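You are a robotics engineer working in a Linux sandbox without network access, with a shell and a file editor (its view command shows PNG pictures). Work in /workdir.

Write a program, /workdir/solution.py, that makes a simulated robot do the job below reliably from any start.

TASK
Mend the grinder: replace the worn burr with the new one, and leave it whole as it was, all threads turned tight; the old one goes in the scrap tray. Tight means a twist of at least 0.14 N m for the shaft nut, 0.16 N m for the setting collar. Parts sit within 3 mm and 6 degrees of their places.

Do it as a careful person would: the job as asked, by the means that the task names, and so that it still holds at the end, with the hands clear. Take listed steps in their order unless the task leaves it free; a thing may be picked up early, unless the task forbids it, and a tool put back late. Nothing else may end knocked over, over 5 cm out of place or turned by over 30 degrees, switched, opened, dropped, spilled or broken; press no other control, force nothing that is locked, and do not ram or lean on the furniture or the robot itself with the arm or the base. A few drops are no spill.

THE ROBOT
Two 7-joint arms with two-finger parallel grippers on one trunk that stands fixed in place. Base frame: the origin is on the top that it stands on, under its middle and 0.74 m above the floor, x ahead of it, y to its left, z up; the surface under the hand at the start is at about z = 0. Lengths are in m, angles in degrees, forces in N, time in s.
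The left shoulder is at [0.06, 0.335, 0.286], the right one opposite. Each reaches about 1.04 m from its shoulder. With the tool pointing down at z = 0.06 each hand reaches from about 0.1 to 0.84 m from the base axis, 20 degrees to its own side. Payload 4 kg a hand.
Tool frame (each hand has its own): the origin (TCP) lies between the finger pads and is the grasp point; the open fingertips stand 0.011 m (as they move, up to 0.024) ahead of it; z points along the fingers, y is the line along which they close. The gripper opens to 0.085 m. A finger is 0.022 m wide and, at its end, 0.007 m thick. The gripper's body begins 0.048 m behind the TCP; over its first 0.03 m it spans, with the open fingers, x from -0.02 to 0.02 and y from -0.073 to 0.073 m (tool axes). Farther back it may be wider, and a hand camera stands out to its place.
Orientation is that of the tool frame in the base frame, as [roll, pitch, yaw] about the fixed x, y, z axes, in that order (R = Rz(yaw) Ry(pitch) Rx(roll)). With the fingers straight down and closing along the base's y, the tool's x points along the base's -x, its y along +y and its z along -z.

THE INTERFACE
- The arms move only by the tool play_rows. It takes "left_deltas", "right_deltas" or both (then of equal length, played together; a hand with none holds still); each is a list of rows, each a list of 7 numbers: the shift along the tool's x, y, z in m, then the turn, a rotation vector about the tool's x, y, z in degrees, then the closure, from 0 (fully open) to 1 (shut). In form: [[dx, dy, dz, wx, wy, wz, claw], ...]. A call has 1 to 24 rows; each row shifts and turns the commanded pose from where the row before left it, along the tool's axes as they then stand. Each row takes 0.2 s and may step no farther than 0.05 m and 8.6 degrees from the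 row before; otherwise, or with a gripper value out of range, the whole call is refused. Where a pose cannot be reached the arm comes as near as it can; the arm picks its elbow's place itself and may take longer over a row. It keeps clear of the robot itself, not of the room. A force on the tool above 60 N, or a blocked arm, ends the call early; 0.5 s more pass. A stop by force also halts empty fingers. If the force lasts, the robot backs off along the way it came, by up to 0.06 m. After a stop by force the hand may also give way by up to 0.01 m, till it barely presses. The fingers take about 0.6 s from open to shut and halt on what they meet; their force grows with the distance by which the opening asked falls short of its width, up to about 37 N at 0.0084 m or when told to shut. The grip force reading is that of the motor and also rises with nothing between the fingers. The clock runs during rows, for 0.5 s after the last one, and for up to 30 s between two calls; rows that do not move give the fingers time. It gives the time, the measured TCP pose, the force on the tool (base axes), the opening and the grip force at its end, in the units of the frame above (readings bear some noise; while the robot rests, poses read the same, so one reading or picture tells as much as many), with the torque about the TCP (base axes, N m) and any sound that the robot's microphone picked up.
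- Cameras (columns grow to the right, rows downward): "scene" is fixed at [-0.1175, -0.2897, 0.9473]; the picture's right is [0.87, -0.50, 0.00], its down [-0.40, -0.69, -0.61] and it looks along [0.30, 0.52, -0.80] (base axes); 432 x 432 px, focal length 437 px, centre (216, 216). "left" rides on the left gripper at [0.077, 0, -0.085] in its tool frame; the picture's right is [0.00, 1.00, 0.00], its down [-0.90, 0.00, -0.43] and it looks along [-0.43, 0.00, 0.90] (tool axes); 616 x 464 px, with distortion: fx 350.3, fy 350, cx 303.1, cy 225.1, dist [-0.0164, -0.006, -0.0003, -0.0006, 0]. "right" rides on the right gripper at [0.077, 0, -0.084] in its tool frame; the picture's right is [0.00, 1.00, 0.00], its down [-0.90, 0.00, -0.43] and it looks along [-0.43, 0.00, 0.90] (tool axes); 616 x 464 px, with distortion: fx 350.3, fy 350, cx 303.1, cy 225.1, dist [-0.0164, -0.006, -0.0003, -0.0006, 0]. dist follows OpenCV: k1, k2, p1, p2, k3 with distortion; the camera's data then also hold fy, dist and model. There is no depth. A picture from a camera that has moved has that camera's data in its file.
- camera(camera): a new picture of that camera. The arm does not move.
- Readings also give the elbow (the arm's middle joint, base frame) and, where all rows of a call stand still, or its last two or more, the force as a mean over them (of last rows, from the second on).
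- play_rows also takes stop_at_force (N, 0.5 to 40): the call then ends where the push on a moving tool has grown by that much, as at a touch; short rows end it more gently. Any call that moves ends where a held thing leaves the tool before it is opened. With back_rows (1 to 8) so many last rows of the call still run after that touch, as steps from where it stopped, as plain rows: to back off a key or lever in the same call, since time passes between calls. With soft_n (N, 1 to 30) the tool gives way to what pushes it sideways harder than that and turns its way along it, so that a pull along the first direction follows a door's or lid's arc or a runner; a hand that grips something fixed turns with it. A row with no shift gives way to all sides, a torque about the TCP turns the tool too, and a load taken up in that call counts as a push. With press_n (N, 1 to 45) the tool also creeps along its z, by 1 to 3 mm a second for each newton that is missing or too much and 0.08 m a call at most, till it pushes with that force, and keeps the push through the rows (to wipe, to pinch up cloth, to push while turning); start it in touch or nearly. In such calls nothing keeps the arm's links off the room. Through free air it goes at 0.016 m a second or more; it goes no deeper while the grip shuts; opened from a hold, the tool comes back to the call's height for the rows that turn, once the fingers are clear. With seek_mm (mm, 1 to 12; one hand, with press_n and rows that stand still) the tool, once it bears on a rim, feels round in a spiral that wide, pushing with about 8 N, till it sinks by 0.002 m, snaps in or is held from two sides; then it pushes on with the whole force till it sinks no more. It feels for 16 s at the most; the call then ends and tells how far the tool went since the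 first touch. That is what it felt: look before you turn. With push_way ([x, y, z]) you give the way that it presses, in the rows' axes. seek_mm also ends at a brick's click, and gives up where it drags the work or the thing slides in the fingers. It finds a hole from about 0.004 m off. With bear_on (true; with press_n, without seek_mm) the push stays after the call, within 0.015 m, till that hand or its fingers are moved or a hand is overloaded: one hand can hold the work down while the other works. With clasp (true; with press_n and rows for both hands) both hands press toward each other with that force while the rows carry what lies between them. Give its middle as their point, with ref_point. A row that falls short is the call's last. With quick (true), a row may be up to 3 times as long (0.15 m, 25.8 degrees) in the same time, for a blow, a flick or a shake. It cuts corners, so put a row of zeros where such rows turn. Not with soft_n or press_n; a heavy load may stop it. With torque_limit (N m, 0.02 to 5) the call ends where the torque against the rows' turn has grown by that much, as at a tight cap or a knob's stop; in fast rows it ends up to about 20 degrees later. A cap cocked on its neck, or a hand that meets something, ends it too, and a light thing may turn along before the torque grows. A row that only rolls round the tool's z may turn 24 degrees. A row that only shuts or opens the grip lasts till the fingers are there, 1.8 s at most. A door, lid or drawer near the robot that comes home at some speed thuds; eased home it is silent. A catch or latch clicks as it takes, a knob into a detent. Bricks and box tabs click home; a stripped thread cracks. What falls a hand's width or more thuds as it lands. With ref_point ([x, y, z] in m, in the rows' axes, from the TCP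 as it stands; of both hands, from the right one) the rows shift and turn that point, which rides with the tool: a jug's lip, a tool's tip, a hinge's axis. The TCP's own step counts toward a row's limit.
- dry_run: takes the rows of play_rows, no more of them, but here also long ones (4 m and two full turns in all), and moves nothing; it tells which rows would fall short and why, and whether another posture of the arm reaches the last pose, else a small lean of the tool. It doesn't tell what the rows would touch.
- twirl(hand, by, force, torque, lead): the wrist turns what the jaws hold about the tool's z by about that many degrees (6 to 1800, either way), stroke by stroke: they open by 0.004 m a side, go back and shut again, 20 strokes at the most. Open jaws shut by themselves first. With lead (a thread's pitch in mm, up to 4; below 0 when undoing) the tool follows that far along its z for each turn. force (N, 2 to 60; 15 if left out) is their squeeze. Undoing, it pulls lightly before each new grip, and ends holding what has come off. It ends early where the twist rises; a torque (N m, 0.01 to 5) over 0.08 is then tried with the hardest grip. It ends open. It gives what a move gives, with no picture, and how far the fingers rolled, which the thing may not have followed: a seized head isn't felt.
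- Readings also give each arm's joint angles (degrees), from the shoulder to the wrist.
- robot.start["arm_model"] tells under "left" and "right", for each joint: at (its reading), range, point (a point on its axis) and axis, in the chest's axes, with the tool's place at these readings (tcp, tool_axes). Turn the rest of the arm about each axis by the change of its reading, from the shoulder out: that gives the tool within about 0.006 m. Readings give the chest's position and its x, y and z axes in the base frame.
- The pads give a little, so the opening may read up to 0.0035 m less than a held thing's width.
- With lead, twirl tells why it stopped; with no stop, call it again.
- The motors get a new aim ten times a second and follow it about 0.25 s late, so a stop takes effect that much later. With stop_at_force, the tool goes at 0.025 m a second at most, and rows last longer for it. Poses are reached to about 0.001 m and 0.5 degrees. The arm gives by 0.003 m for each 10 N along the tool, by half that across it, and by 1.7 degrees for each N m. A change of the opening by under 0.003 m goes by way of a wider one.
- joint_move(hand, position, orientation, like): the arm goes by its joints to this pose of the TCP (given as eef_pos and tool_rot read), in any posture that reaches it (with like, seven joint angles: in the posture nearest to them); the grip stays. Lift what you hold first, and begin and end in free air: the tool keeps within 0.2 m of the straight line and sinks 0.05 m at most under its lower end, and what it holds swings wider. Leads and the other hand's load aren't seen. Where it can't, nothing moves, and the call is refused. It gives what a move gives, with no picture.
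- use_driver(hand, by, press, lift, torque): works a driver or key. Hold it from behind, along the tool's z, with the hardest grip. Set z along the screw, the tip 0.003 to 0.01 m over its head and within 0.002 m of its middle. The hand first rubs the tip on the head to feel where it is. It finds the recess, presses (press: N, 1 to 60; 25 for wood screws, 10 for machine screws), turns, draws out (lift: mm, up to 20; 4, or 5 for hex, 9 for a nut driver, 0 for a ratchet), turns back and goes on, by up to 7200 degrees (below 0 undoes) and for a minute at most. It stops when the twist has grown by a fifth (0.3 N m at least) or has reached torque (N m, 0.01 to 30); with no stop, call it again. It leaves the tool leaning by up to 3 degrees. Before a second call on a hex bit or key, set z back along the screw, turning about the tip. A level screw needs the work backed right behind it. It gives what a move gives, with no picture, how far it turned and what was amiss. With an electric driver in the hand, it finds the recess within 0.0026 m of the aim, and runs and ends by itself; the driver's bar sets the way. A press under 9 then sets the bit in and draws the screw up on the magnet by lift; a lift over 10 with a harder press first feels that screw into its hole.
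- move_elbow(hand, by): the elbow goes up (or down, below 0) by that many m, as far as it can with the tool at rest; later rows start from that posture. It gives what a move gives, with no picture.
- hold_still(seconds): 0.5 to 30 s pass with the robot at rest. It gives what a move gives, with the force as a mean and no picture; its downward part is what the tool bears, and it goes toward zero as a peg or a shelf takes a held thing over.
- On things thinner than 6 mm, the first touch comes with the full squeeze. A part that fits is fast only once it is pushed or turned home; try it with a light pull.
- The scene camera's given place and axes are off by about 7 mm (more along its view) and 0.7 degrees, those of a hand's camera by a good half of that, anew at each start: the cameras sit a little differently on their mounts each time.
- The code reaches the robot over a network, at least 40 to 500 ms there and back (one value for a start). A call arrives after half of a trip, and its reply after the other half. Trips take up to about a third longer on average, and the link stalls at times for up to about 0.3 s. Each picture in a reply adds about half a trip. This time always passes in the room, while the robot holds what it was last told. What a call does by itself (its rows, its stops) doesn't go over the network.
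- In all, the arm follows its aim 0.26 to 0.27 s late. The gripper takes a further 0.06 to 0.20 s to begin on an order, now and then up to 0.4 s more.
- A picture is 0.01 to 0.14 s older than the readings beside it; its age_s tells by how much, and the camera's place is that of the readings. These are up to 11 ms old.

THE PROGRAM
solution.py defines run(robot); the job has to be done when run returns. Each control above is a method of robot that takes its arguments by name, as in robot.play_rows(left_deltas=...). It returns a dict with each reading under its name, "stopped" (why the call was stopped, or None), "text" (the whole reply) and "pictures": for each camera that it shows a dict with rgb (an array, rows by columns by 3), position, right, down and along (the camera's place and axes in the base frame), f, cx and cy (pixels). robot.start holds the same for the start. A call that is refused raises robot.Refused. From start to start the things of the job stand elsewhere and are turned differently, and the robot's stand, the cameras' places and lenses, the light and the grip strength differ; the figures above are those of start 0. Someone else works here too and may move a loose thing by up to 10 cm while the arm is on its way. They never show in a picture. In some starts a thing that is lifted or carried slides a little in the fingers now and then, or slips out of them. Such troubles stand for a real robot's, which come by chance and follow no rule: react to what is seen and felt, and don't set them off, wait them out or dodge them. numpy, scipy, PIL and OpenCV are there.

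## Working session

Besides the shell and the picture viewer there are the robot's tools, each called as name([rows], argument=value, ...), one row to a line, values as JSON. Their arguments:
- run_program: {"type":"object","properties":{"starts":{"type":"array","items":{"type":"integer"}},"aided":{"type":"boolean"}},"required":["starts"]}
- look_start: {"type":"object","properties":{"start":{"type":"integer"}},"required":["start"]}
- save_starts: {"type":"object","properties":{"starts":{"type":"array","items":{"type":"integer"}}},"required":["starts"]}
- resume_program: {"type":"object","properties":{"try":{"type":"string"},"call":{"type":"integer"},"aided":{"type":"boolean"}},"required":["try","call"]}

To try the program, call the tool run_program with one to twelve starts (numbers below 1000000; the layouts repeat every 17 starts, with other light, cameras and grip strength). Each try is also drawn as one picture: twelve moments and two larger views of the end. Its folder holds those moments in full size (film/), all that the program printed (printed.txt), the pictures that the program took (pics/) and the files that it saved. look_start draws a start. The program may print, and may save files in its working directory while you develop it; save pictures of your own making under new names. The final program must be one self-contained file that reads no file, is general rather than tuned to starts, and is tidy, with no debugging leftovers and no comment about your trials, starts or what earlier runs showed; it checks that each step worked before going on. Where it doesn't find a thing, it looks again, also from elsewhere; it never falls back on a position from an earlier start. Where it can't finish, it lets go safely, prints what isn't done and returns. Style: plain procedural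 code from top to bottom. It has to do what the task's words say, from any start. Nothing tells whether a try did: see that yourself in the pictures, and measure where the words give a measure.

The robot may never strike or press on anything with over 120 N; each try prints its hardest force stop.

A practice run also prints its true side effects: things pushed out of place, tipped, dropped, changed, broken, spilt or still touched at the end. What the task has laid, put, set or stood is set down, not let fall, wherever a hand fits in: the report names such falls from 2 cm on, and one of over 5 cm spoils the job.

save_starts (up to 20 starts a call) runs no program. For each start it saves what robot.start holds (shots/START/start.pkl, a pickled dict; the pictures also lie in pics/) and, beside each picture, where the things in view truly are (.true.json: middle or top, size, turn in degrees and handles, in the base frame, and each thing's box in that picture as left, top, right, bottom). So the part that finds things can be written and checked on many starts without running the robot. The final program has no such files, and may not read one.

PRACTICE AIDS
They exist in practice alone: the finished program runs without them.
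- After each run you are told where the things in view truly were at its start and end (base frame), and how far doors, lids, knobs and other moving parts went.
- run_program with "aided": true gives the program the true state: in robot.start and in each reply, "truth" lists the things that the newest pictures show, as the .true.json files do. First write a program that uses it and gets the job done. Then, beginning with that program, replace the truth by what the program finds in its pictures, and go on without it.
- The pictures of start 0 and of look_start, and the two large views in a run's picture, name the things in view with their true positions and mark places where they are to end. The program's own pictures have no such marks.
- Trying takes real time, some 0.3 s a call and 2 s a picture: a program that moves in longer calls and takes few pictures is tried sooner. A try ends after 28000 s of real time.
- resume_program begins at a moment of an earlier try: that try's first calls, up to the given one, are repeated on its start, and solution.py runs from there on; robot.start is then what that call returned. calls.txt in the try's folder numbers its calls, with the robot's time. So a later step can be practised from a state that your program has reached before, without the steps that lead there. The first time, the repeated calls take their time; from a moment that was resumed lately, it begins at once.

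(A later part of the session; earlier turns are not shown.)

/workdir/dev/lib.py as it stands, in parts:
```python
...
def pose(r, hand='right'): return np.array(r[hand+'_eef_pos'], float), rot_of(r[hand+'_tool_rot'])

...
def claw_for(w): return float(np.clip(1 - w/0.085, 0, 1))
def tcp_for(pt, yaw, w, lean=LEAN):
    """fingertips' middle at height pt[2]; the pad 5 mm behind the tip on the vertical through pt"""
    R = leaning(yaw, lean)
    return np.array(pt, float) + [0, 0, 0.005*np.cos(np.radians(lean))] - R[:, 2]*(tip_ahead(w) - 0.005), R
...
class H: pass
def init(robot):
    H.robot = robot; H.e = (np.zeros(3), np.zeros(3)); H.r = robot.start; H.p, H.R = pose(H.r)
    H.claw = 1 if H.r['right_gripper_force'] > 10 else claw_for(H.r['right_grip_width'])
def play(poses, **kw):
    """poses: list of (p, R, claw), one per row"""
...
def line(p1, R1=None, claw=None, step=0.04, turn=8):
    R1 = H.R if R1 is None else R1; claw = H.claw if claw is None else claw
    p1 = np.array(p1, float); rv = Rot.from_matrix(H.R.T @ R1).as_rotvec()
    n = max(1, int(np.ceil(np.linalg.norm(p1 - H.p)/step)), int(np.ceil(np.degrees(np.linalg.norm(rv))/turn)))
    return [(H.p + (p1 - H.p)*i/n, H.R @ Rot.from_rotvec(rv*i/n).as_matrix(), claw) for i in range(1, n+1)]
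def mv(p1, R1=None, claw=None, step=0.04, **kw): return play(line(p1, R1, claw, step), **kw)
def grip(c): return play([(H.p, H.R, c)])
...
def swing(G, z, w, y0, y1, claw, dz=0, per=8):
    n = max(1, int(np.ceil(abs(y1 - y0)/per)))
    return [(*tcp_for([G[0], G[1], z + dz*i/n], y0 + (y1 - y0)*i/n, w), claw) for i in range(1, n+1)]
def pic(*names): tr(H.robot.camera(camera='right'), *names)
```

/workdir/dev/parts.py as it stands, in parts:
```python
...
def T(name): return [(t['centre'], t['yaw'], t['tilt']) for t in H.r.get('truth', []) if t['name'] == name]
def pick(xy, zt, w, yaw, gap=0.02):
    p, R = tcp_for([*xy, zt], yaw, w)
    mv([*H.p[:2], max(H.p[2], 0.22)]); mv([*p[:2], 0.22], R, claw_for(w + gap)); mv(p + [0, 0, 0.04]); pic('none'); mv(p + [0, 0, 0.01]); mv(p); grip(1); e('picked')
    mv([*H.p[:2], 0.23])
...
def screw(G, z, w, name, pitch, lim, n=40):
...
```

resume_program(try="015_start0", call=591, aided=true)

```text
start 0: the program ran to its end; ended at 1005 s after 37 calls; force stops 0; side effects: gr nut is still touched; picture: runs/016_start0/film.png
truly, at the start (base frame, m): new burr middle [0.043, 0.11, 0.013], turned -110.0 degrees; bean throat middle [0.164, 0.23, 0.137], turned -90.0 degrees; shaft nut middle [0.164, 0.23, 0.136], turned -90.0 degrees; setting collar middle [0.164, 0.23, 0.112], turned -90.0 degrees; scrap top [0.197, -0.072, 0.004], turned -87.0 degrees; grinder leaflet middle [0.358, 0.356, 0.133], turned -80.0 degrees; scrap tray middle [0.197, -0.072, 0.014], turned -87.0 degrees
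truly, at the end (base frame, m): new burr middle [0.164, 0.23, 0.105], turned -142.0 degrees; feed worm middle [0.164, 0.23, 0.124], turned -95.0 degrees; shaft nut middle [0.164, 0.23, 0.136], turned -44.0 degrees; setting collar middle [0.33, -0.188, 0.018], turned -86.0 degrees; worn burr middle [0.196, -0.071, 0.017], turned -90.0 degrees; grinder leaflet middle [0.358, 0.356, 0.133], turned -80.0 degrees; scrap tray middle [0.197, -0.072, 0.014], turned -87.0 degrees
335 -24.9 0.08 [([0.164, 0.23, 0.136], -37.0, 0)] -93.0 -142.0 [] 0.0199
325 -34.9 0.02 [([0.164, 0.23, 0.136], -37.0, 0)] -93.0 -142.0 [] 0.0191
315 -44.4 0.17 [([0.164, 0.23, 0.136], -40.0, 0)] -93.0 -142.0 [] 0.0195
305 -54.9 0.09 [([0.164, 0.23, 0.136], -40.0, 0)] -94.0 -142.0 [] 0.0198
295 -64.9 -0.04 [([0.164, 0.23, 0.136], -40.0, 0)] -94.0 -142.0 [] 0.0196
285 -74.9 -0.02 [([0.164, 0.23, 0.136], -40.0, 0)] -94.0 -142.0 [] 0.0192
335 -25.0 0.07 [([0.164, 0.23, 0.136], -40.0, 0)] -94.0 -142.0 [] 0.0197
325 -34.9 -0.06 [([0.164, 0.23, 0.136], -40.0, 0)] -94.0 -142.0 [] 0.0199
315 -44.6 0.15 [([0.164, 0.23, 0.136], -41.0, 0)] -94.0 -142.0 [] 0.0193
305 -54.9 0.14 [([0.164, 0.23, 0.136], -41.0, 0)] -94.0 -142.0 [] 0.02
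295 -65.0 0.01 [([0.164, 0.23, 0.136], -42.0, 0)] -94.0 -142.0 [] 0.02
285 -75.0 0.01 [([0.164, 0.23, 0.136], -42.0, 0)] -94.0 -142.0 [] 0.0192
335 -25.0 0.07 [([0.164, 0.23, 0.136], -42.0, 0)] -94.0 -142.0 [] 0.0199
325 -34.9 0.0 [([0.164, 0.23, 0.136], -42.0, 0)] -94.0 -142.0 [] 0.0196
315 -44.8 0.13 [([0.164, 0.23, 0.136], -42.0, 0)] -95.0 -142.0 [] 0.0192
305 -54.9 0.11 [([0.164, 0.23, 0.136], -42.0, 0)] -95.0 -142.0 [] 0.0201
295 -64.9 0.05 [([0.164, 0.23, 0.136], -43.0, 0)] -95.0 -142.0 [] 0.0201
285 -74.9 -0.06 [([0.164, 0.23, 0.136], -43.0, 0)] -95.0 -142.0 [] 0.0193
335 -24.8 0.1 [([0.164, 0.23, 0.136], -43.0, 0)] -95.0 -142.0 [] 0.02
325 -35.0 -0.09 [([0.164, 0.23, 0.136], -43.0, 0)] -95.0 -142.0 [] 0.0194
315 -44.8 0.09 [([0.164, 0.23, 0.136], -43.0, 0)] -95.0 -142.0 [] 0.0193
305 -55.0 0.1 [([0.164, 0.23, 0.136], -44.0, 0)] -95.0 -142.0 [] 0.0198
295 -64.8 0.02 [([0.164, 0.23, 0.136], -44.0, 0)] -95.0 -142.0 [] 0.0202
285 -75.2 -0.13 [([0.164, 0.23, 0.136], -44.0, 0)] -95.0 -142.0 [] 0.0191
```

```bash
cd /workdir; cat > dev/e1.py <<'EOF'
def run(robot):
    init(robot); G = (0.164, 0.23); pic('none')
    z, w = 0.1325, 0.02
    for sgn, lims in ((-1, (0.15, 0.2, 0.25, 0.3, 0.35, 0.4, 0.5)), (1, (0.1, 0.15, 0.2, 0.25, 0.3, 0.35, 0.4))):
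      for lim in lims:
        y0 = 315 - sgn*10
        grip(claw_for(w + 0.01)); play(line(*tcp_for([*G, z], y0, w))); grip(1); w0 = H.r['right_grip_width']
        play(swing(G, z, w, y0, y0 + sgn*24, 1, per=1), torque_limit=lim)
        print(sgn, lim, 'turned', round((H.r['right_tool_rot'][2] - y0 + 180) % 360 - 180, 1), bool(H.r['stopped']), H.r['right_torque'][2], T('shaft nut')[0][1], w0, H.r['right_grip_width'])
EOF
cat dev/lib.py dev/parts.py dev/e1.py > solution.py; tail -1 runs/016*/calls.txt
```

```text
628 1005.2 s play_rows
```

resume_program(try="015_start0", call=591, aided=true)

```text
start 0: the program ran to its end; ended at 1056 s after 57 calls; force stops 0; side effects: gr nut is still touched; picture: runs/017_start0/film.png
truly, at the start (base frame, m): new burr middle [0.043, 0.11, 0.013], turned -110.0 degrees; bean throat middle [0.164, 0.23, 0.137], turned -90.0 degrees; shaft nut middle [0.164, 0.23, 0.136], turned -90.0 degrees; setting collar middle [0.164, 0.23, 0.112], turned -90.0 degrees; scrap top [0.197, -0.072, 0.004], turned -87.0 degrees; grinder leaflet middle [0.358, 0.356, 0.133], turned -80.0 degrees; scrap tray middle [0.197, -0.072, 0.014], turned -87.0 degrees
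truly, at the end (base frame, m): new burr middle [0.164, 0.23, 0.105], turned -142.0 degrees; feed worm middle [0.164, 0.23, 0.124], turned -94.0 degrees; shaft nut middle [0.164, 0.23, 0.136], turned -34.0 degrees; worn burr middle [0.196, -0.071, 0.017], turned -90.0 degrees; scrap top [0.197, -0.072, 0.004], turned -87.0 degrees; grinder leaflet middle [0.358, 0.356, 0.133], turned -80.0 degrees; scrap tray middle [0.197, -0.072, 0.014], turned -87.0 degrees
-1 0.15 turned -1.7 True -0.07 -37.0 0.0193 0.0189
-1 0.2 turned -2.7 True 0.04 -37.0 0.0189 0.0189
-1 0.25 turned -4.7 True 0.01 -37.0 0.0191 0.0191
-1 0.3 turned -7.0 True 0.01 -39.0 0.0194 0.0194
-1 0.35 turned -23.4 False 0.11 -42.0 0.0194 0.0202
-1 0.4 turned -23.6 False 0.12 -44.0 0.0194 0.0202
-1 0.5 turned -23.7 False 0.21 -45.0 0.0196 0.0199
1 0.1 turned 8.7 True 0.21 -45.0 0.0196 0.0193
1 0.15 turned 9.7 True 0.01 -45.0 0.0198 0.019
1 0.2 turned 12.5 True 0.09 -44.0 0.0196 0.0191
1 0.25 turned 14.6 True 0.03 -43.0 0.0197 0.0191
1 0.3 turned 17.3 True -0.02 -42.0 0.0199 0.0193
1 0.35 turned 23.7 False -0.19 -36.0 0.0199 0.0192
1 0.4 turned 23.7 False -0.01 -34.0 0.02 0.0187
```

```bash
cd /workdir; cat > dev/e1.py <<'EOF'
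def run(robot):
    init(robot); G = (0.164, 0.23); pic('none')
    z, w = 0.1325, 0.02
    for sgn, lims in ((1, (0.1, 0.15, 0.2, 0.25, 0.3, 0.2, 0.15, 0.1)), (-1, (0.06, 0.1, 0.1, 0.14, 0.14, 0.18, 0.18, 0.22, 0.22, 0.26, 0.26, 0.3, 0.3))):
      for lim in lims:
        y0 = 315 - sgn*10
        grip(claw_for(w + 0.01)); play(line(*tcp_for([*G, z], y0, w))); grip(1); play([(H.p, H.R, 1)]*4); w0 = H.r['right_grip_width']; b = H.r['right_torque'][2]; n0 = T('shaft nut')[0][1]
        play(swing(G, z, w, y0, y0 + sgn*(6 if sgn > 0 else 24), 1, per=1), torque_limit=max(0.02, lim + sgn*b))
        print(sgn, lim, 'base', b, 'turned', round((H.r['right_tool_rot'][2] - y0 + 180) % 360 - 180, 1), bool(H.r['stopped']), H.r['right_torque'][2], n0, T('shaft nut')[0][1], w0, H.r['right_grip_width'])
EOF
cat dev/lib.py dev/parts.py dev/e1.py > solution.py
```

```text
(no output)
```

resume_program(try="012_start0", call=221, aided=true)

```text
start 0: the program ran to its end; ended at 468 s after 106 calls; force stops 0; side effects: gr nut is still touched; picture: runs/018_start0/film.png
truly, at the start (base frame, m): new burr middle [0.043, 0.11, 0.013], turned -110.0 degrees; bean throat middle [0.164, 0.23, 0.137], turned -90.0 degrees; shaft nut middle [0.164, 0.23, 0.136], turned -90.0 degrees; setting collar middle [0.164, 0.23, 0.112], turned -90.0 degrees; scrap top [0.197, -0.072, 0.004], turned -87.0 degrees; grinder leaflet middle [0.358, 0.356, 0.133], turned -80.0 degrees; scrap tray middle [0.197, -0.072, 0.014], turned -87.0 degrees
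truly, at the end (base frame, m): new burr middle [0.043, 0.11, 0.013], turned -110.0 degrees; feed worm middle [0.164, 0.23, 0.124], turned -90.0 degrees; grinding ring middle [0.331, -0.01, 0.014], turned -90.0 degrees; shaft nut middle [0.164, 0.23, 0.136], turned -105.0 degrees; worn burr middle [0.164, 0.23, 0.105], turned -90.0 degrees; scrap top [0.197, -0.072, 0.004], turned -87.0 degrees; grinder leaflet middle [0.358, 0.356, 0.133], turned -80.0 degrees; scrap tray middle [0.197, -0.072, 0.014], turned -87.0 degrees
1 0.1 base 0.01 turned 0.9 True 0.1 -90.0 -90.0 0.0192 0.0188
1 0.15 base 0.06 turned 5.7 False -0.07 -90.0 -85.0 0.0192 0.0189
1 0.2 base 0.02 turned 5.9 False -0.1 -85.0 -84.0 0.0197 0.0192
1 0.25 base 0.06 turned 6.0 False -0.08 -84.0 -83.0 0.0197 0.0193
1 0.3 base 0.07 turned 5.9 False -0.06 -83.0 -83.0 0.0198 0.0194
1 0.2 base 0.07 turned 6.1 False -0.01 -83.0 -83.0 0.0197 0.019
1 0.15 base 0.03 turned 5.7 False -0.04 -83.0 -83.0 0.0196 0.019
1 0.1 base 0.01 turned 5.7 False -0.04 -83.0 -83.0 0.0195 0.0195
-1 0.06 base -0.01 turned -1.2 True -0.08 -83.0 -83.0 0.0201 0.0195
-1 0.1 base -0.04 turned -19.1 True -0.15 -83.0 -90.0 0.02 0.0185
-1 0.1 base 0.0 turned -0.1 True -0.09 -90.0 -90.0 0.0201 0.0201
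-1 0.14 base 0.05 turned -0.3 True -0.05 -90.0 -90.0 0.0201 0.0201
-1 0.14 base -0.02 turned -1.1 True -0.1 -90.0 -91.0 0.0203 0.0203
-1 0.18 base 0.04 turned -0.7 True -0.06 -91.0 -92.0 0.0201 0.0201
-1 0.18 base 0.02 turned -0.4 True -0.09 -92.0 -94.0 0.0199 0.0199
-1 0.22 base 0.06 turned -2.9 True -0.02 -94.0 -97.0 0.0199 0.0199
-1 0.22 base 0.1 turned 0.1 True 0.02 -97.0 -98.0 0.0197 0.0197
-1 0.26 base 0.0 turned -24.0 False -0.02 -98.0 -101.0 0.0195 0.0195
-1 0.26 base 0.04 turned -0.9 True 0.01 -101.0 -102.0 0.0196 0.0196
-1 0.3 base 0.08 turned -2.4 True 0.05 -102.0 -105.0 0.0196 0.0196
-1 0.3 base -0.02 turned -1.5 True 0.03 -105.0 -105.0 0.0191 0.0191
```

```bash
cd /workdir; cat > dev/e1.py <<'EOF'
def run(robot):
    init(robot); G = (0.164, 0.23); pic('none')
    z, w = 0.1315, 0.02
    grip(claw_for(w + 0.01)); play(line(*tcp_for([*G, z], 315, w, 0))); play(line(*tcp_for([*G, z], 315, w, 0)))
    def tw(**k):
        r = robot.twirl(hand='right', **k); H.r = r; H.p, H.R = pose(r)
        print(k, '->', r['stopped'], [l for l in r['text'].split('\n') if not l.startswith(('left', 'right_', 'chest', 't:', 'right joints'))], r['right_tool_rot'], r['right_torque'][2], r['right_grip_width'], T('shaft nut'))
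    tw(by=-90, force=60)
    for tq in (0.05, 0.1, 0.14, 0.18, 0.22, 0.26, 0.3, 0.4):
        tw(by=180, force=60, torque=tq, lead=1)
EOF
cat dev/lib.py dev/parts.py dev/e1.py > solution.py
```

```text
(no output)
```

resume_program(try="012_start0", call=221, aided=true)

```text
start 0: the program ran to its end; ended at 495 s after 13 calls; force stops 0; side effects: none; picture: runs/019_start0/film.png
truly, at the start (base frame, m): new burr middle [0.043, 0.11, 0.013], turned -110.0 degrees; bean throat middle [0.164, 0.23, 0.137], turned -90.0 degrees; shaft nut middle [0.164, 0.23, 0.136], turned -90.0 degrees; setting collar middle [0.164, 0.23, 0.112], turned -90.0 degrees; scrap top [0.197, -0.072, 0.004], turned -87.0 degrees; grinder leaflet middle [0.358, 0.356, 0.133], turned -80.0 degrees; scrap tray middle [0.197, -0.072, 0.014], turned -87.0 degrees
truly, at the end (base frame, m): new burr middle [0.043, 0.11, 0.013], turned -110.0 degrees; feed worm middle [0.164, 0.23, 0.124], turned -92.0 degrees; bean throat middle [0.328, -0.098, 0.015], turned -91.0 degrees; shaft nut middle [0.164, 0.23, 0.136], turned -111.0 degrees; setting collar middle [0.33, -0.188, 0.018], turned -86.0 degrees; worn burr middle [0.164, 0.23, 0.105], turned -91.0 degrees; grinder leaflet middle [0.358, 0.356, 0.133], turned -80.0 degrees; scrap tray middle [0.197, -0.072, 0.014], turned -87.0 degrees
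{'by': -90, 'force': 60} -> None ['fingers rolled: -90.0', 'strokes: 2'] [-179.9, -0.1, 44.8] -0.04 0.0295 [([0.164, 0.23, 0.136], 1.0, 0)]
{'by': 180, 'force': 60, 'torque': 0.05, 'lead': 1} -> the twist at the wrist rose to the torque asked for ['fingers rolled: 67.0', 'strokes: 3', 'stopped: the twist at the wrist rose to the torque asked for'] [180.0, 0.2, -37.7] 0.0 0.0301 [([0.164, 0.23, 0.136], -75.0, 0)]
{'by': 180, 'force': 60, 'torque': 0.1, 'lead': 1} -> the twist at the wrist rose to the torque asked for ['fingers rolled: 2.0', 'strokes: 2', 'stopped: the twist at the wrist rose to the torque asked for'] [-179.9, 0.2, -45.6] -0.02 0.0292 [([0.164, 0.23, 0.136], -83.0, 0)]
{'by': 180, 'force': 60, 'torque': 0.14, 'lead': 1} -> the twist at the wrist rose to the torque asked for ['fingers rolled: 1.0', 'strokes: 2', 'stopped: the twist at the wrist rose to the torque asked for'] [-179.9, 0.3, -53.8] 0.05 0.0292 [([0.164, 0.23, 0.136], -90.0, 0)]
{'by': 180, 'force': 60, 'torque': 0.18, 'lead': 1} -> the twist at the wrist rose to the torque asked for ['fingers rolled: 1.0', 'strokes: 2', 'stopped: the twist at the wrist rose to the torque asked for'] [-179.8, 0.2, -60.7] -0.01 0.0292 [([0.164, 0.23, 0.136], -97.0, 0)]
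{'by': 180, 'force': 60, 'torque': 0.22, 'lead': 1} -> the twist at the wrist rose to the torque asked for ['fingers rolled: 1.0', 'strokes: 2', 'stopped: the twist at the wrist rose to the torque asked for'] [-179.9, 0.3, -66.8] -0.01 0.0292 [([0.164, 0.23, 0.136], -103.0, 0)]
{'by': 180, 'force': 60, 'torque': 0.26, 'lead': 1} -> the twist at the wrist rose to the torque asked for ['fingers rolled: 1.0', 'strokes: 2', 'stopped: the twist at the wrist rose to the torque asked for'] [-179.9, 0.3, -72.9] 0.03 0.0292 [([0.164, 0.23, 0.136], -107.0, 0)]
{'by': 180, 'force': 60, 'torque': 0.3, 'lead': 1} -> None ['fingers rolled: 180.0', 'strokes: 6'] [-179.9, 0.2, -81.4] 0.0 0.0292 [([0.164, 0.23, 0.136], -110.0, 0)]
{'by': 180, 'force': 60, 'torque': 0.4, 'lead': 1} -> None ['fingers rolled: 180.0', 'strokes: 4'] [-179.8, 0.1, -80.8] 0.01 0.0304 [([0.164, 0.23, 0.136], -111.0, 0)]
```

```bash
cd /workdir; grep -n camera runs/014*/calls.txt | tail -6; cat > dev/e1.py <<'EOF'
def extra(r): return [l for l in r['text'].split('\n') if not l.startswith(('left', 'right_', 'chest', 't:', 'right joints'))]
def run(robot):
    init(robot); pic('none'); G = np.array([0.164, 0.23]); name = 'feed worm'
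    p, R = tcp_for([*G, 0.120], 285, 0.022)
    for off in ((0, 0), (0, -0.0007), (0.0007, -0.0007), (0, -0.002), (0, 0.001), (0.0015, 0), (-0.0025, -0.001), (0, 0.003)):
        q = p + [*off, 0]
        mv(q + [0, 0, 0.024], R); mv(q + [0, 0, 0.022], R)
        mv(q - [0, 0, 0.003], stop_at_force=4)
        print(off, 'pos', (1000*(H.r['right_eef_pos'] - p)).round(1), T(name))
        if H.r['right_eef_pos'][2] - p[2] > 0.002:
            t0 = H.r['t']
            H.r = robot.play_rows(right_deltas=[[0,0,0,0,0,0,1]]*4, press_n=6, seek_mm=4, push_way=list(map(float, H.R.T @ [0, 0, -1]))); H.p, H.R = pose(H.r)
            print('   seek', round(H.r['t'] - t0, 1), (1000*(H.r['right_eef_pos'] - p)).round(1), T(name), extra(H.r), H.r['right_grip_width'])
        mv([*H.p[:2], p[2] + 0.024])
EOF
cat dev/lib.py dev/parts.py dev/e1.py > solution.py
```

```text
417:417 625.0 s camera
425:425 634.3 s camera
431:431 645.0 s camera
439:439 654.2 s camera
445:445 663.8 s camera
453:453 674.5 s camera
```

resume_program(try="014_start0", call=438, aided=true)

```text
start 0: the program ran to its end; ended at 713 s after 38 calls; force stops 0; side effects: gr worm is still touched; picture: runs/020_start0/film.png
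truly, at the start (base frame, m): new burr middle [0.043, 0.11, 0.013], turned -110.0 degrees; bean throat middle [0.164, 0.23, 0.137], turned -90.0 degrees; shaft nut middle [0.164, 0.23, 0.136], turned -90.0 degrees; setting collar middle [0.164, 0.23, 0.112], turned -90.0 degrees; scrap top [0.197, -0.072, 0.004], turned -87.0 degrees; grinder leaflet middle [0.358, 0.356, 0.133], turned -80.0 degrees; scrap tray middle [0.197, -0.072, 0.014], turned -87.0 degrees
truly, at the end (base frame, m): new burr middle [0.164, 0.23, 0.105], turned -141.0 degrees; feed worm middle [0.163, 0.23, 0.148], turned -90.0 degrees; setting collar middle [0.33, -0.188, 0.018], turned -86.0 degrees; worn burr middle [0.196, -0.071, 0.017], turned -90.0 degrees; scrap top [0.197, -0.072, 0.004], turned -87.0 degrees; grinder leaflet middle [0.358, 0.356, 0.133], turned -80.0 degrees; scrap tray middle [0.197, -0.072, 0.014], turned -87.0 degrees
(0, 0) pos [ 0.3  0.1 -0.3] [([0.164, 0.23, 0.124], -91.0, 0)]
(0, -0.0007) pos [-0.1 -0.8  0. ] [([0.164, 0.229, 0.124], -90.0, 0)]
(0.0007, -0.0007) pos [ 0.5 -0.3 -0.4] [([0.165, 0.23, 0.124], -91.0, 0)]
(0, -0.002) pos [ 0.1 -1.   8. ] [([0.164, 0.229, 0.132], -90.0, 1)]
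   seek 10.2 [ 0.4 -0.7 -0.2] [([0.164, 0.229, 0.124], -90.0, 0)] ['the right tool went since the first touch: [0.0004, 0.0002, 0.0]', 'stopped in row 4 (right hand): it sank and bears again, or is held from two sides; the commanded pose is now the measured one'] 0.0212
(0, 0.001) pos [ 0.4  1.6 15.4] [([0.164, 0.232, 0.139], -91.0, 0)]
   seek 4.5 [0.4 0.4 0. ] [([0.164, 0.231, 0.124], -91.0, 0)] ['the right tool went since the first touch: [0.0004, -0.0008, -0.0089]', 'stopped in row 4 (right hand): it sank and bears again, or is held from two sides; the commanded pose is now the measured one'] 0.0212
(0.0015, 0) pos [0.7 0.2 8.1] [([0.165, 0.23, 0.132], -91.0, 0)]
   seek 3.1 [ 0.6 -0.4 -0.3] [([0.165, 0.23, 0.124], -91.0, 0)] ['the right tool went since the first touch: [-0.0002, -0.0005, -0.0085]', 'stopped in row 4 (right hand): it sank and bears again, or is held from two sides; the commanded pose is now the measured one'] 0.0212
(-0.0025, -0.001) pos [-1.9 -0.4 15.2] [([0.162, 0.23, 0.139], -91.0, 0)]
   seek 3.9 [-0.7 -0.6 -0.4] [([0.163, 0.23, 0.124], -90.0, 0)] ['the right tool went since the first touch: [0.0007, -0.0002, -0.0089]', 'stopped in row 4 (right hand): it sank and bears again, or is held from two sides; the commanded pose is now the measured one'] 0.0212
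(0, 0.003) pos [ 0.   3.  16.7] [([0.164, 0.233, 0.141], -90.0, 0)]
   seek 5.4 [-0.8 -0.1 -0.3] [([0.163, 0.23, 0.124], -90.0, 0)] ['the right tool went since the first touch: [-0.0006, -0.0031, -0.0169]', 'stopped in row 4 (right hand): it sank and bears again, or is held from two sides; the commanded pose is now the measured one'] 0.0212
```

```bash
cd /workdir; cat >> dev/parts.py <<'EOF'
def extra(r): return [l[:70] for l in r['text'].split('\n') if not l.startswith(('left', 'right_', 'chest', 't:', 'right joints'))]
def trials(G, zt, w, yaw, name, above, offs, home=0.002):
    p, R = tcp_for([*G, zt], yaw, w)
    mv([*p[:2], 0.23], R); mv(p + [0, 0, 0.065]); pic('none')
    for i, off in enumerate(offs):
        q = p + [*off, 0]
        mv(q + [0, 0, above + 0.002], R); mv(q + [0, 0, above], R)
        mv(q - [0, 0, 0.003], stop_at_force=4)
        print(name, off, 'pos', (1000*(H.r['right_eef_pos'] - p)).round(1), T(name))
        if H.r['right_eef_pos'][2] - p[2] > home:
            t0 = H.r['t']
            H.r = H.robot.play_rows(right_deltas=[[0,0,0,0,0,0,1]]*4, press_n=6, seek_mm=5, push_way=list(map(float, H.R.T @ [0, 0, -1]))); H.p, H.R = pose(H.r)
            print('   seek', round(H.r['t'] - t0, 1), (1000*(H.r['right_eef_pos'] - p)).round(1), T(name), extra(H.r)[1:], H.r['right_grip_width'])
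        if i < len(offs) - 1: mv([*H.p[:2], p[2] + above])
EOF
cat > dev/e1.py <<'EOF'
def run(robot):
    init(robot); pic('none'); G = np.array([0.164, 0.23])
    grip(claw_for(0.04))
    pick((0.331, -0.010), 0.015, 0.044, 285)
    trials(G, 0.107, 0.044, 285, 'grinding ring', 0.02, ((0, 0), (0, 0.001), (0, -0.002), (0.003, 0), (0, 0)))
    grip(claw_for(0.064))
    pick((0.330, -0.188), 0.012, 0.059, 345)
    trials(G, 0.112, 0.059, 345, 'setting collar', 0.035, ((0, 0), (0, 0.001), (0, -0.002), (0.003, 0), (0, 0)))
    screw(G, 0.109, 0.059, 'setting collar', 0.002, 0.12, 25)
    z, w = 0.106, 0.059
    grip(claw_for(w + 0.01)); play(line(*tcp_for([*G, z], 345, w))); grip(1)
    for y in np.arange(345, 285, -4):
        play(swing(G, z, w, y, y - 4, 1, per=2) + [(*tcp_for([*G, z], y - 4, w), 1)]*2); print(H.r['right_torque'][2], T('setting collar')[0][1], extra(H.r), end='; ')
        if H.r['right_torque'][2] > 0.36: break
EOF
cat dev/lib.py dev/parts.py dev/e1.py > solution.py
```

```text
(no output)
```

resume_program(try="016_start0", call=628, aided=true)

```text
start 0: the program ran to its end; ended at 1153 s after 89 calls; force stops 0; side effects: gr collar is still touched; picture: runs/021_start0/film.png
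truly, at the start (base frame, m): new burr middle [0.043, 0.11, 0.013], turned -110.0 degrees; bean throat middle [0.164, 0.23, 0.137], turned -90.0 degrees; shaft nut middle [0.164, 0.23, 0.136], turned -90.0 degrees; setting collar middle [0.164, 0.23, 0.112], turned -90.0 degrees; scrap top [0.197, -0.072, 0.004], turned -87.0 degrees; grinder leaflet middle [0.358, 0.356, 0.133], turned -80.0 degrees; scrap tray middle [0.197, -0.072, 0.014], turned -87.0 degrees
truly, at the end (base frame, m): feed worm middle [0.164, 0.23, 0.124], turned -95.0 degrees; grinding ring middle [0.164, 0.231, 0.106], turned -87.0 degrees; shaft nut middle [0.164, 0.23, 0.136], turned -44.0 degrees; setting collar middle [0.164, 0.23, 0.118], turned -163.0 degrees; grinder leaflet middle [0.358, 0.356, 0.133], turned -80.0 degrees; scrap tray middle [0.197, -0.072, 0.014], turned -87.0 degrees
picked t 1015.1 [0.3317, -0.013, 0.0371] e [-0.  -0.3  0.1] [ 0.1 -0.   0. ] F [-0.2, -0.2, -0.3] T [-0.02, 0.0, -0.03] w 0.0435  
grinding ring (0, 0) pos [0.3 0.8 0.6] [([0.164, 0.23, 0.106], -89.0, 0)]
grinding ring (0, 0.001) pos [0.  1.  0.2] [([0.164, 0.231, 0.106], -89.0, 0)]
grinding ring (0, -0.002) pos [ 0.1 -0.1  0.7] [([0.164, 0.23, 0.107], -88.0, 1)]
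grinding ring (0.003, 0) pos [ 1.9 -0.1  8.8] [([0.166, 0.23, 0.115], -88.0, 3)]
   seek 3.0 [0.2 0.8 0.3] [([0.164, 0.23, 0.106], -87.0, 0)] ['stopped in row 4 (right hand): it sank and bears again, or is held fro'] 0.0432
grinding ring (0, 0) pos [0.1 0.5 0.5] [([0.164, 0.23, 0.106], -87.0, 0)]
picked t 1053.0 [0.3324, -0.1888, 0.0313] e [-0.  -0.1  0.2] [-0. -0.  0.] F [0.6, 0.1, -0.2] T [0.01, -0.01, 0.01] w 0.0593  
setting collar (0, 0) pos [-0.4 -0.1  0.3] [([0.164, 0.23, 0.118], -86.0, 0)]
setting collar (0, 0.001) pos [-0.4  0.   3.5] [([0.164, 0.23, 0.118], -87.0, 0)]
   seek 17.2 [-0.2 -0.2  3.6] [([0.164, 0.23, 0.118], -84.0, 0)] [] 0.0588
setting collar (0, -0.002) pos [ 0.  -0.3  4. ] [([0.164, 0.23, 0.118], -90.0, 0)]
   seek 5.9 [-0.5  0.   3.6] [([0.164, 0.23, 0.118], -91.0, 0)] ['stopped in row 4 (right hand): it sank and bears again, or is held fro'] 0.0582
setting collar (0.003, 0) pos [0.  0.3 4.3] [([0.164, 0.23, 0.118], -93.0, 0)]
   seek 5.3 [0.  0.3 4.2] [([0.164, 0.23, 0.118], -93.0, 0)] ['stops so far: 1', 'stopped in row 4 (right hand): it sank and bears again, or is held fro'] 0.0582
setting collar (0, 0) pos [-0.1  0.2  5.7] [([0.164, 0.23, 0.118], -93.0, 0)]
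   seek 17.2 [ 0.2 -0.3  4.2] [([0.164, 0.23, 0.118], -95.0, 0)] ['stops so far: 2'] 0.0581
stroke 0 t 1128.1 [0.1664, 0.2288, 0.1343] e [ 0.1 -0.3  2.4] [-0. -0. -0.] F [-0.7, -0.8, 1.3] T [0.05, 0.02, -0.03] w 0.0581 stopped in row 3 (right hand): the torque grew by the amount asked; the commanded pose is  
     [([0.164, 0.23, 0.118], -103.0, 0)]
0.03 -107.0 ['stops so far: 2']; 0.02 -111.0 ['stops so far: 2']; 0.03 -115.0 ['stops so far: 2']; 0.01 -119.0 ['stops so far: 2']; 0.04 -123.0 ['stops so far: 2']; 0.03 -127.0 ['stops so far: 2']; -0.02 -131.0 ['stops so far: 2']; 0.04 -135.0 ['stops so far: 2']; 0.03 -139.0 ['stops so far: 2']; 0.03 -143.0 ['stops so far: 2']; -0.02 -147.0 ['stops so far: 2']; 0.02 -151.0 ['stops so far: 2']; 0.0 -155.0 ['stops so far: 2']; -0.01 -159.0 ['stops so far: 2']; 0.02 -163.0 ['stops so far: 2'];
```

```bash
cd /workdir; head -21 runs/021*/printed.txt | cut -c1-190
```

```text
picked t 1015.1 [0.3317, -0.013, 0.0371] e [-0.  -0.3  0.1] [ 0.1 -0.   0. ] F [-0.2, -0.2, -0.3] T [-0.02, 0.0, -0.03] w 0.0435  
grinding ring (0, 0) pos [0.3 0.8 0.6] [([0.164, 0.23, 0.106], -89.0, 0)]
grinding ring (0, 0.001) pos [0.  1.  0.2] [([0.164, 0.231, 0.106], -89.0, 0)]
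grinding ring (0, -0.002) pos [ 0.1 -0.1  0.7] [([0.164, 0.23, 0.107], -88.0, 1)]
grinding ring (0.003, 0) pos [ 1.9 -0.1  8.8] [([0.166, 0.23, 0.115], -88.0, 3)]
   seek 3.0 [0.2 0.8 0.3] [([0.164, 0.23, 0.106], -87.0, 0)] ['stopped in row 4 (right hand): it sank and bears again, or is held fro'] 0.0432
grinding ring (0, 0) pos [0.1 0.5 0.5] [([0.164, 0.23, 0.106], -87.0, 0)]
picked t 1053.0 [0.3324, -0.1888, 0.0313] e [-0.  -0.1  0.2] [-0. -0.  0.] F [0.6, 0.1, -0.2] T [0.01, -0.01, 0.01] w 0.0593  
setting collar (0, 0) pos [-0.4 -0.1  0.3] [([0.164, 0.23, 0.118], -86.0, 0)]
setting collar (0, 0.001) pos [-0.4  0.   3.5] [([0.164, 0.23, 0.118], -87.0, 0)]
   seek 17.2 [-0.2 -0.2  3.6] [([0.164, 0.23, 0.118], -84.0, 0)] [] 0.0588
setting collar (0, -0.002) pos [ 0.  -0.3  4. ] [([0.164, 0.23, 0.118], -90.0, 0)]
   seek 5.9 [-0.5  0.   3.6] [([0.164, 0.23, 0.118], -91.0, 0)] ['stopped in row 4 (right hand): it sank and bears again, or is held fro'] 0.0582
setting collar (0.003, 0) pos [0.  0.3 4.3] [([0.164, 0.23, 0.118], -93.0, 0)]
   seek 5.3 [0.  0.3 4.2] [([0.164, 0.23, 0.118], -93.0, 0)] ['stops so far: 1', 'stopped in row 4 (right hand): it sank and bears again, or is held fro'] 0.0582
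setting collar (0, 0) pos [-0.1  0.2  5.7] [([0.164, 0.23, 0.118], -93.0, 0)]
   seek 17.2 [ 0.2 -0.3  4.2] [([0.164, 0.23, 0.118], -95.0, 0)] ['stops so far: 2'] 0.0581
stroke 0 t 1128.1 [0.1664, 0.2288, 0.1343] e [ 0.1 -0.3  2.4] [-0. -0. -0.] F [-0.7, -0.8, 1.3] T [0.05, 0.02, -0.03] w 0.0581 stopped in row 3 (right hand): the torque grew by the amount as
     [([0.164, 0.23, 0.118], -103.0, 0)]
0.03 -107.0 ['stops so far: 2']; 0.02 -111.0 ['stops so far: 2']; 0.03 -115.0 ['stops so far: 2']; 0.01 -119.0 ['stops so far: 2']; 0.04 -123.0 ['stops so far: 2']; 0.03 -127.0 ['stops so fa
```

```bash
cd /workdir; cat > dev/e1.py <<'EOF'
def run(robot):
    init(robot); pic('none'); G = np.array([0.164, 0.23])
    z, w = 0.108, 0.059
    for k in range(22):
        grip(claw_for(w + 0.01)); play(line(*tcp_for([*G, z], 345, w))); grip(1)
        play(swing(G, z, w, 345, 285, 1, -0.0003, per=5), torque_limit=0.16)
        print(k, bool(H.r['stopped']), H.r['right_torque'][2], T('setting collar')[0][1], end='; ')
        if H.r['stopped'] and H.r['right_torque'][2] > 0.08: break
    print()
    for k in range(3):
      grip(claw_for(w + 0.01)); play(line(*tcp_for([*G, z], 345, w))); grip(1)
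      for y in np.arange(345, 285, -5):
        play(swing(G, z, w, y, y - 5, 1, per=2) + [(*tcp_for([*G, z], y - 5, w), 1)]*2); print(H.r['right_torque'][2], T('setting collar')[0][1], extra(H.r)[1:], end='; ')
EOF
cat dev/lib.py dev/parts.py dev/e1.py > solution.py; tail -1 runs/021*/calls.txt
```

```text
717 1152.7 s play_rows
```

resume_program(try="021_start0", call=717, aided=true)

```text
start 0: the program ran to its end; ended at 1419 s after 134 calls; force stops 1, the hardest at 60 N; side effects: gr collar is still touched; picture: runs/022_start0/film.png
truly, at the start (base frame, m): new burr middle [0.043, 0.11, 0.013], turned -110.0 degrees; bean throat middle [0.164, 0.23, 0.137], turned -90.0 degrees; shaft nut middle [0.164, 0.23, 0.136], turned -90.0 degrees; setting collar middle [0.164, 0.23, 0.112], turned -90.0 degrees; scrap top [0.197, -0.072, 0.004], turned -87.0 degrees; grinder leaflet middle [0.358, 0.356, 0.133], turned -80.0 degrees; scrap tray middle [0.197, -0.072, 0.014], turned -87.0 degrees
truly, at the end (base frame, m): feed worm middle [0.164, 0.23, 0.124], turned -95.0 degrees; grinding ring middle [0.164, 0.231, 0.106], turned -87.0 degrees; shaft nut middle [0.164, 0.23, 0.136], turned -44.0 degrees; setting collar middle [0.164, 0.23, 0.112], turned -87.0 degrees; grinder leaflet middle [0.358, 0.356, 0.133], turned -80.0 degrees; scrap tray middle [0.197, -0.072, 0.014], turned -87.0 degrees
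0 False -0.05 -160.0; 1 False 0.02 141.0; 2 False 0.05 81.0; 3 False 0.03 21.0; 4 False 0.04 -39.0; 5 False 0.01 -99.0; 6 False -0.01 -159.0; 7 False 0.02 141.0; 8 False 0.03 81.0; 9 False -0.02 22.0; 10 False 0.01 -39.0; 11 False 0.01 -99.0; 12 False 0.02 -158.0; 13 False 0.0 142.0; 14 False 0.04 81.0; 15 False 0.07 21.0; 16 False -0.01 -39.0; 17 True -0.23 -72.0; 18 True -0.2 -74.0; 19 True -0.21 -75.0; 20 True -0.24 -76.0; 21 True -0.23 -78.0; 
0.27 -82.0 []; 0.41 -87.0 []; 0.28 -87.0 []; 0.97 -87.0 []; 0.79 -87.0 []; 0.57 -87.0 []; 0.24 -87.0 []; 0.97 -87.0 []; 0.87 -87.0 []; 0.62 -87.0 []; 0.4 -87.0 []; 0.5 -87.0 []; 0.68 -87.0 []; 0.43 -87.0 []; 0.55 -87.0 []; 0.99 -87.0 []; 0.7 -87.0 []; 0.53 -87.0 []; 0.2 -87.0 []; 0.99 -87.0 []; 0.89 -87.0 []; 0.58 -87.0 []; 0.47 -87.0 []; 0.49 -87.0 []; 0.64 -87.0 []; 0.37 -87.0 []; 0.52 -87.0 []; 0.96 -87.0 []; 0.7 -87.0 []; 0.54 -87.0 []; 0.23 -87.0 []; 0.97 -87.0 []; 0.82 -87.0 []; 0.63 -87.0 []; 0.46 -87.0 []; 0.51 -87.0 [];
```

save_starts(starts=[17,24,25,41])

```text
shots/17: start.pkl, pics/000_scene.true.json, pics/000_right.true.json, pics/000_left.true.json
shots/24: start.pkl, pics/000_scene.true.json, pics/000_right.true.json, pics/000_left.true.json
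shots/25: start.pkl, pics/000_scene.true.json, pics/000_right.true.json, pics/000_left.true.json
shots/41: start.pkl, pics/000_scene.true.json, pics/000_right.true.json, pics/000_left.true.json
```

```bash
cd /workdir; cat > dev/top.py <<'EOF'
import numpy as np, cv2, pickle, json, sys
def project(cam, P):
    d = np.asarray(P) - cam['position']
    z = d @ cam['along']; x = d @ cam['right'] / z; y = d @ cam['down'] / z
    if 'dist' in cam:
        k1, k2, p1, p2, k3 = cam['dist']; r2 = np.minimum(x*x + y*y, 2); s = 1 + k1*r2 + k2*r2**2 + k3*r2**3
        x, y = x*s + 2*p1*x*y + p2*(r2 + 2*x*x), y*s + p1*(r2 + 2*y*y) + 2*p2*x*y
    return np.where(z > 0, cam['cx'] + cam['f']*x, -1), cam['cy'] + cam.get('fy', cam['f'])*y
def top(cam, z=0, res=0.003):
    X, Y = np.meshgrid(np.arange(0.7, -0.25, -res), np.arange(0.8, -0.5, -res), indexing='ij')
    u, v = project(cam, np.stack([X, Y, 0*X + z], -1))
    return cv2.remap(cam['rgb'], u.astype('f4'), v.astype('f4'), cv2.INTER_LINEAR)
if __name__ == '__main__':
    for i in (0, 17, 7, 24, 41, 8, 25):
        t = json.load(open(f'shots/{i}/pics/000_scene.true.json')); s = pickle.load(open(f'shots/{i}/start.pkl', 'rb'))
        print(i, [(x['name'], x.get('centre'), x['yaw']) for x in t['things'] if x['name'] in ('new burr', 'setting collar', 'grinder leaflet', 'scrap tray')], s['left_eef_pos'])
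    ims = []
    for i in (0, 2, 4, 5, 7, 8, 13, 14):
        s = pickle.load(open(f'shots/{i}/start.pkl', 'rb'))
        a = top(s['pictures']['scene']); b = top(s['pictures']['right'])
        m = (b.sum(2) > 0) & ((a.sum(2) == 0) | (np.arange(a.shape[0])[:, None] < 110)); a[m] = b[m]
        for x in (0.5, 0.4, 0): a[int((0.7 - x)/0.003), ::4] = (255, 0, 0)
        a[::4, int(0.8/0.003)] = (255, 0, 0)
        cv2.putText(a, str(i), (5, 20), 0, 0.7, (255, 255, 0), 2); ims.append(a)
    cv2.imwrite('pics/m.png', np.vstack([np.hstack(ims[:4]), np.hstack(ims[4:])])[..., ::-1])
EOF
python3 dev/top.py
```

```text
0 [('new burr', [0.043, 0.11, 0.013], -110.0), ('setting collar', [0.164, 0.23, 0.112], -90.0), ('grinder leaflet', [0.358, 0.356, 0.133], -80.0), ('scrap tray', [0.197, -0.072, 0.014], -87.0)] [0.3831, 0.4425, 0.4153]
17 [('new burr', [0.043, 0.11, 0.013], -110.0), ('setting collar', [0.164, 0.23, 0.112], -90.0), ('grinder leaflet', [0.358, 0.356, 0.133], -80.0)] [0.4374, 0.4551, 0.4202]
7 [('new burr', [0.073, -0.071, 0.013], -88.0), ('setting collar', [0.064, 0.13, 0.112], -90.0), ('grinder leaflet', [0.237, 0.134, 0.133], -88.0)] [0.3542, 0.1266, 0.386]
24 [('new burr', [0.073, -0.071, 0.013], -88.0), ('setting collar', [0.064, 0.13, 0.112], -90.0), ('grinder leaflet', [0.237, 0.134, 0.133], -88.0), ('scrap tray', [0.176, -0.193, 0.014], -77.0)] [0.336, 0.1689, 0.3726]
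41 [('new burr', [0.073, -0.071, 0.013], -88.0), ('setting collar', [0.064, 0.13, 0.112], -90.0), ('grinder leaflet', [0.237, 0.134, 0.133], -88.0)] [0.3514, 0.1346, 0.3739]
8 [('new burr', [0.024, 0.129, 0.013], -97.0), ('setting collar', [0.064, 0.23, 0.112], -90.0), ('grinder leaflet', [0.283, 0.288, 0.133], -106.0), ('scrap tray', [0.17, -0.079, 0.014], -114.0)] [0.3946, 0.4873, 0.3631]
25 [('new burr', [0.024, 0.129, 0.013], -97.0), ('setting collar', [0.064, 0.23, 0.112], -90.0), ('grinder leaflet', [0.283, 0.288, 0.133], -106.0), ('scrap tray', [0.17, -0.079, 0.014], -114.0)] [0.3507, 0.4151, 0.4374]
```

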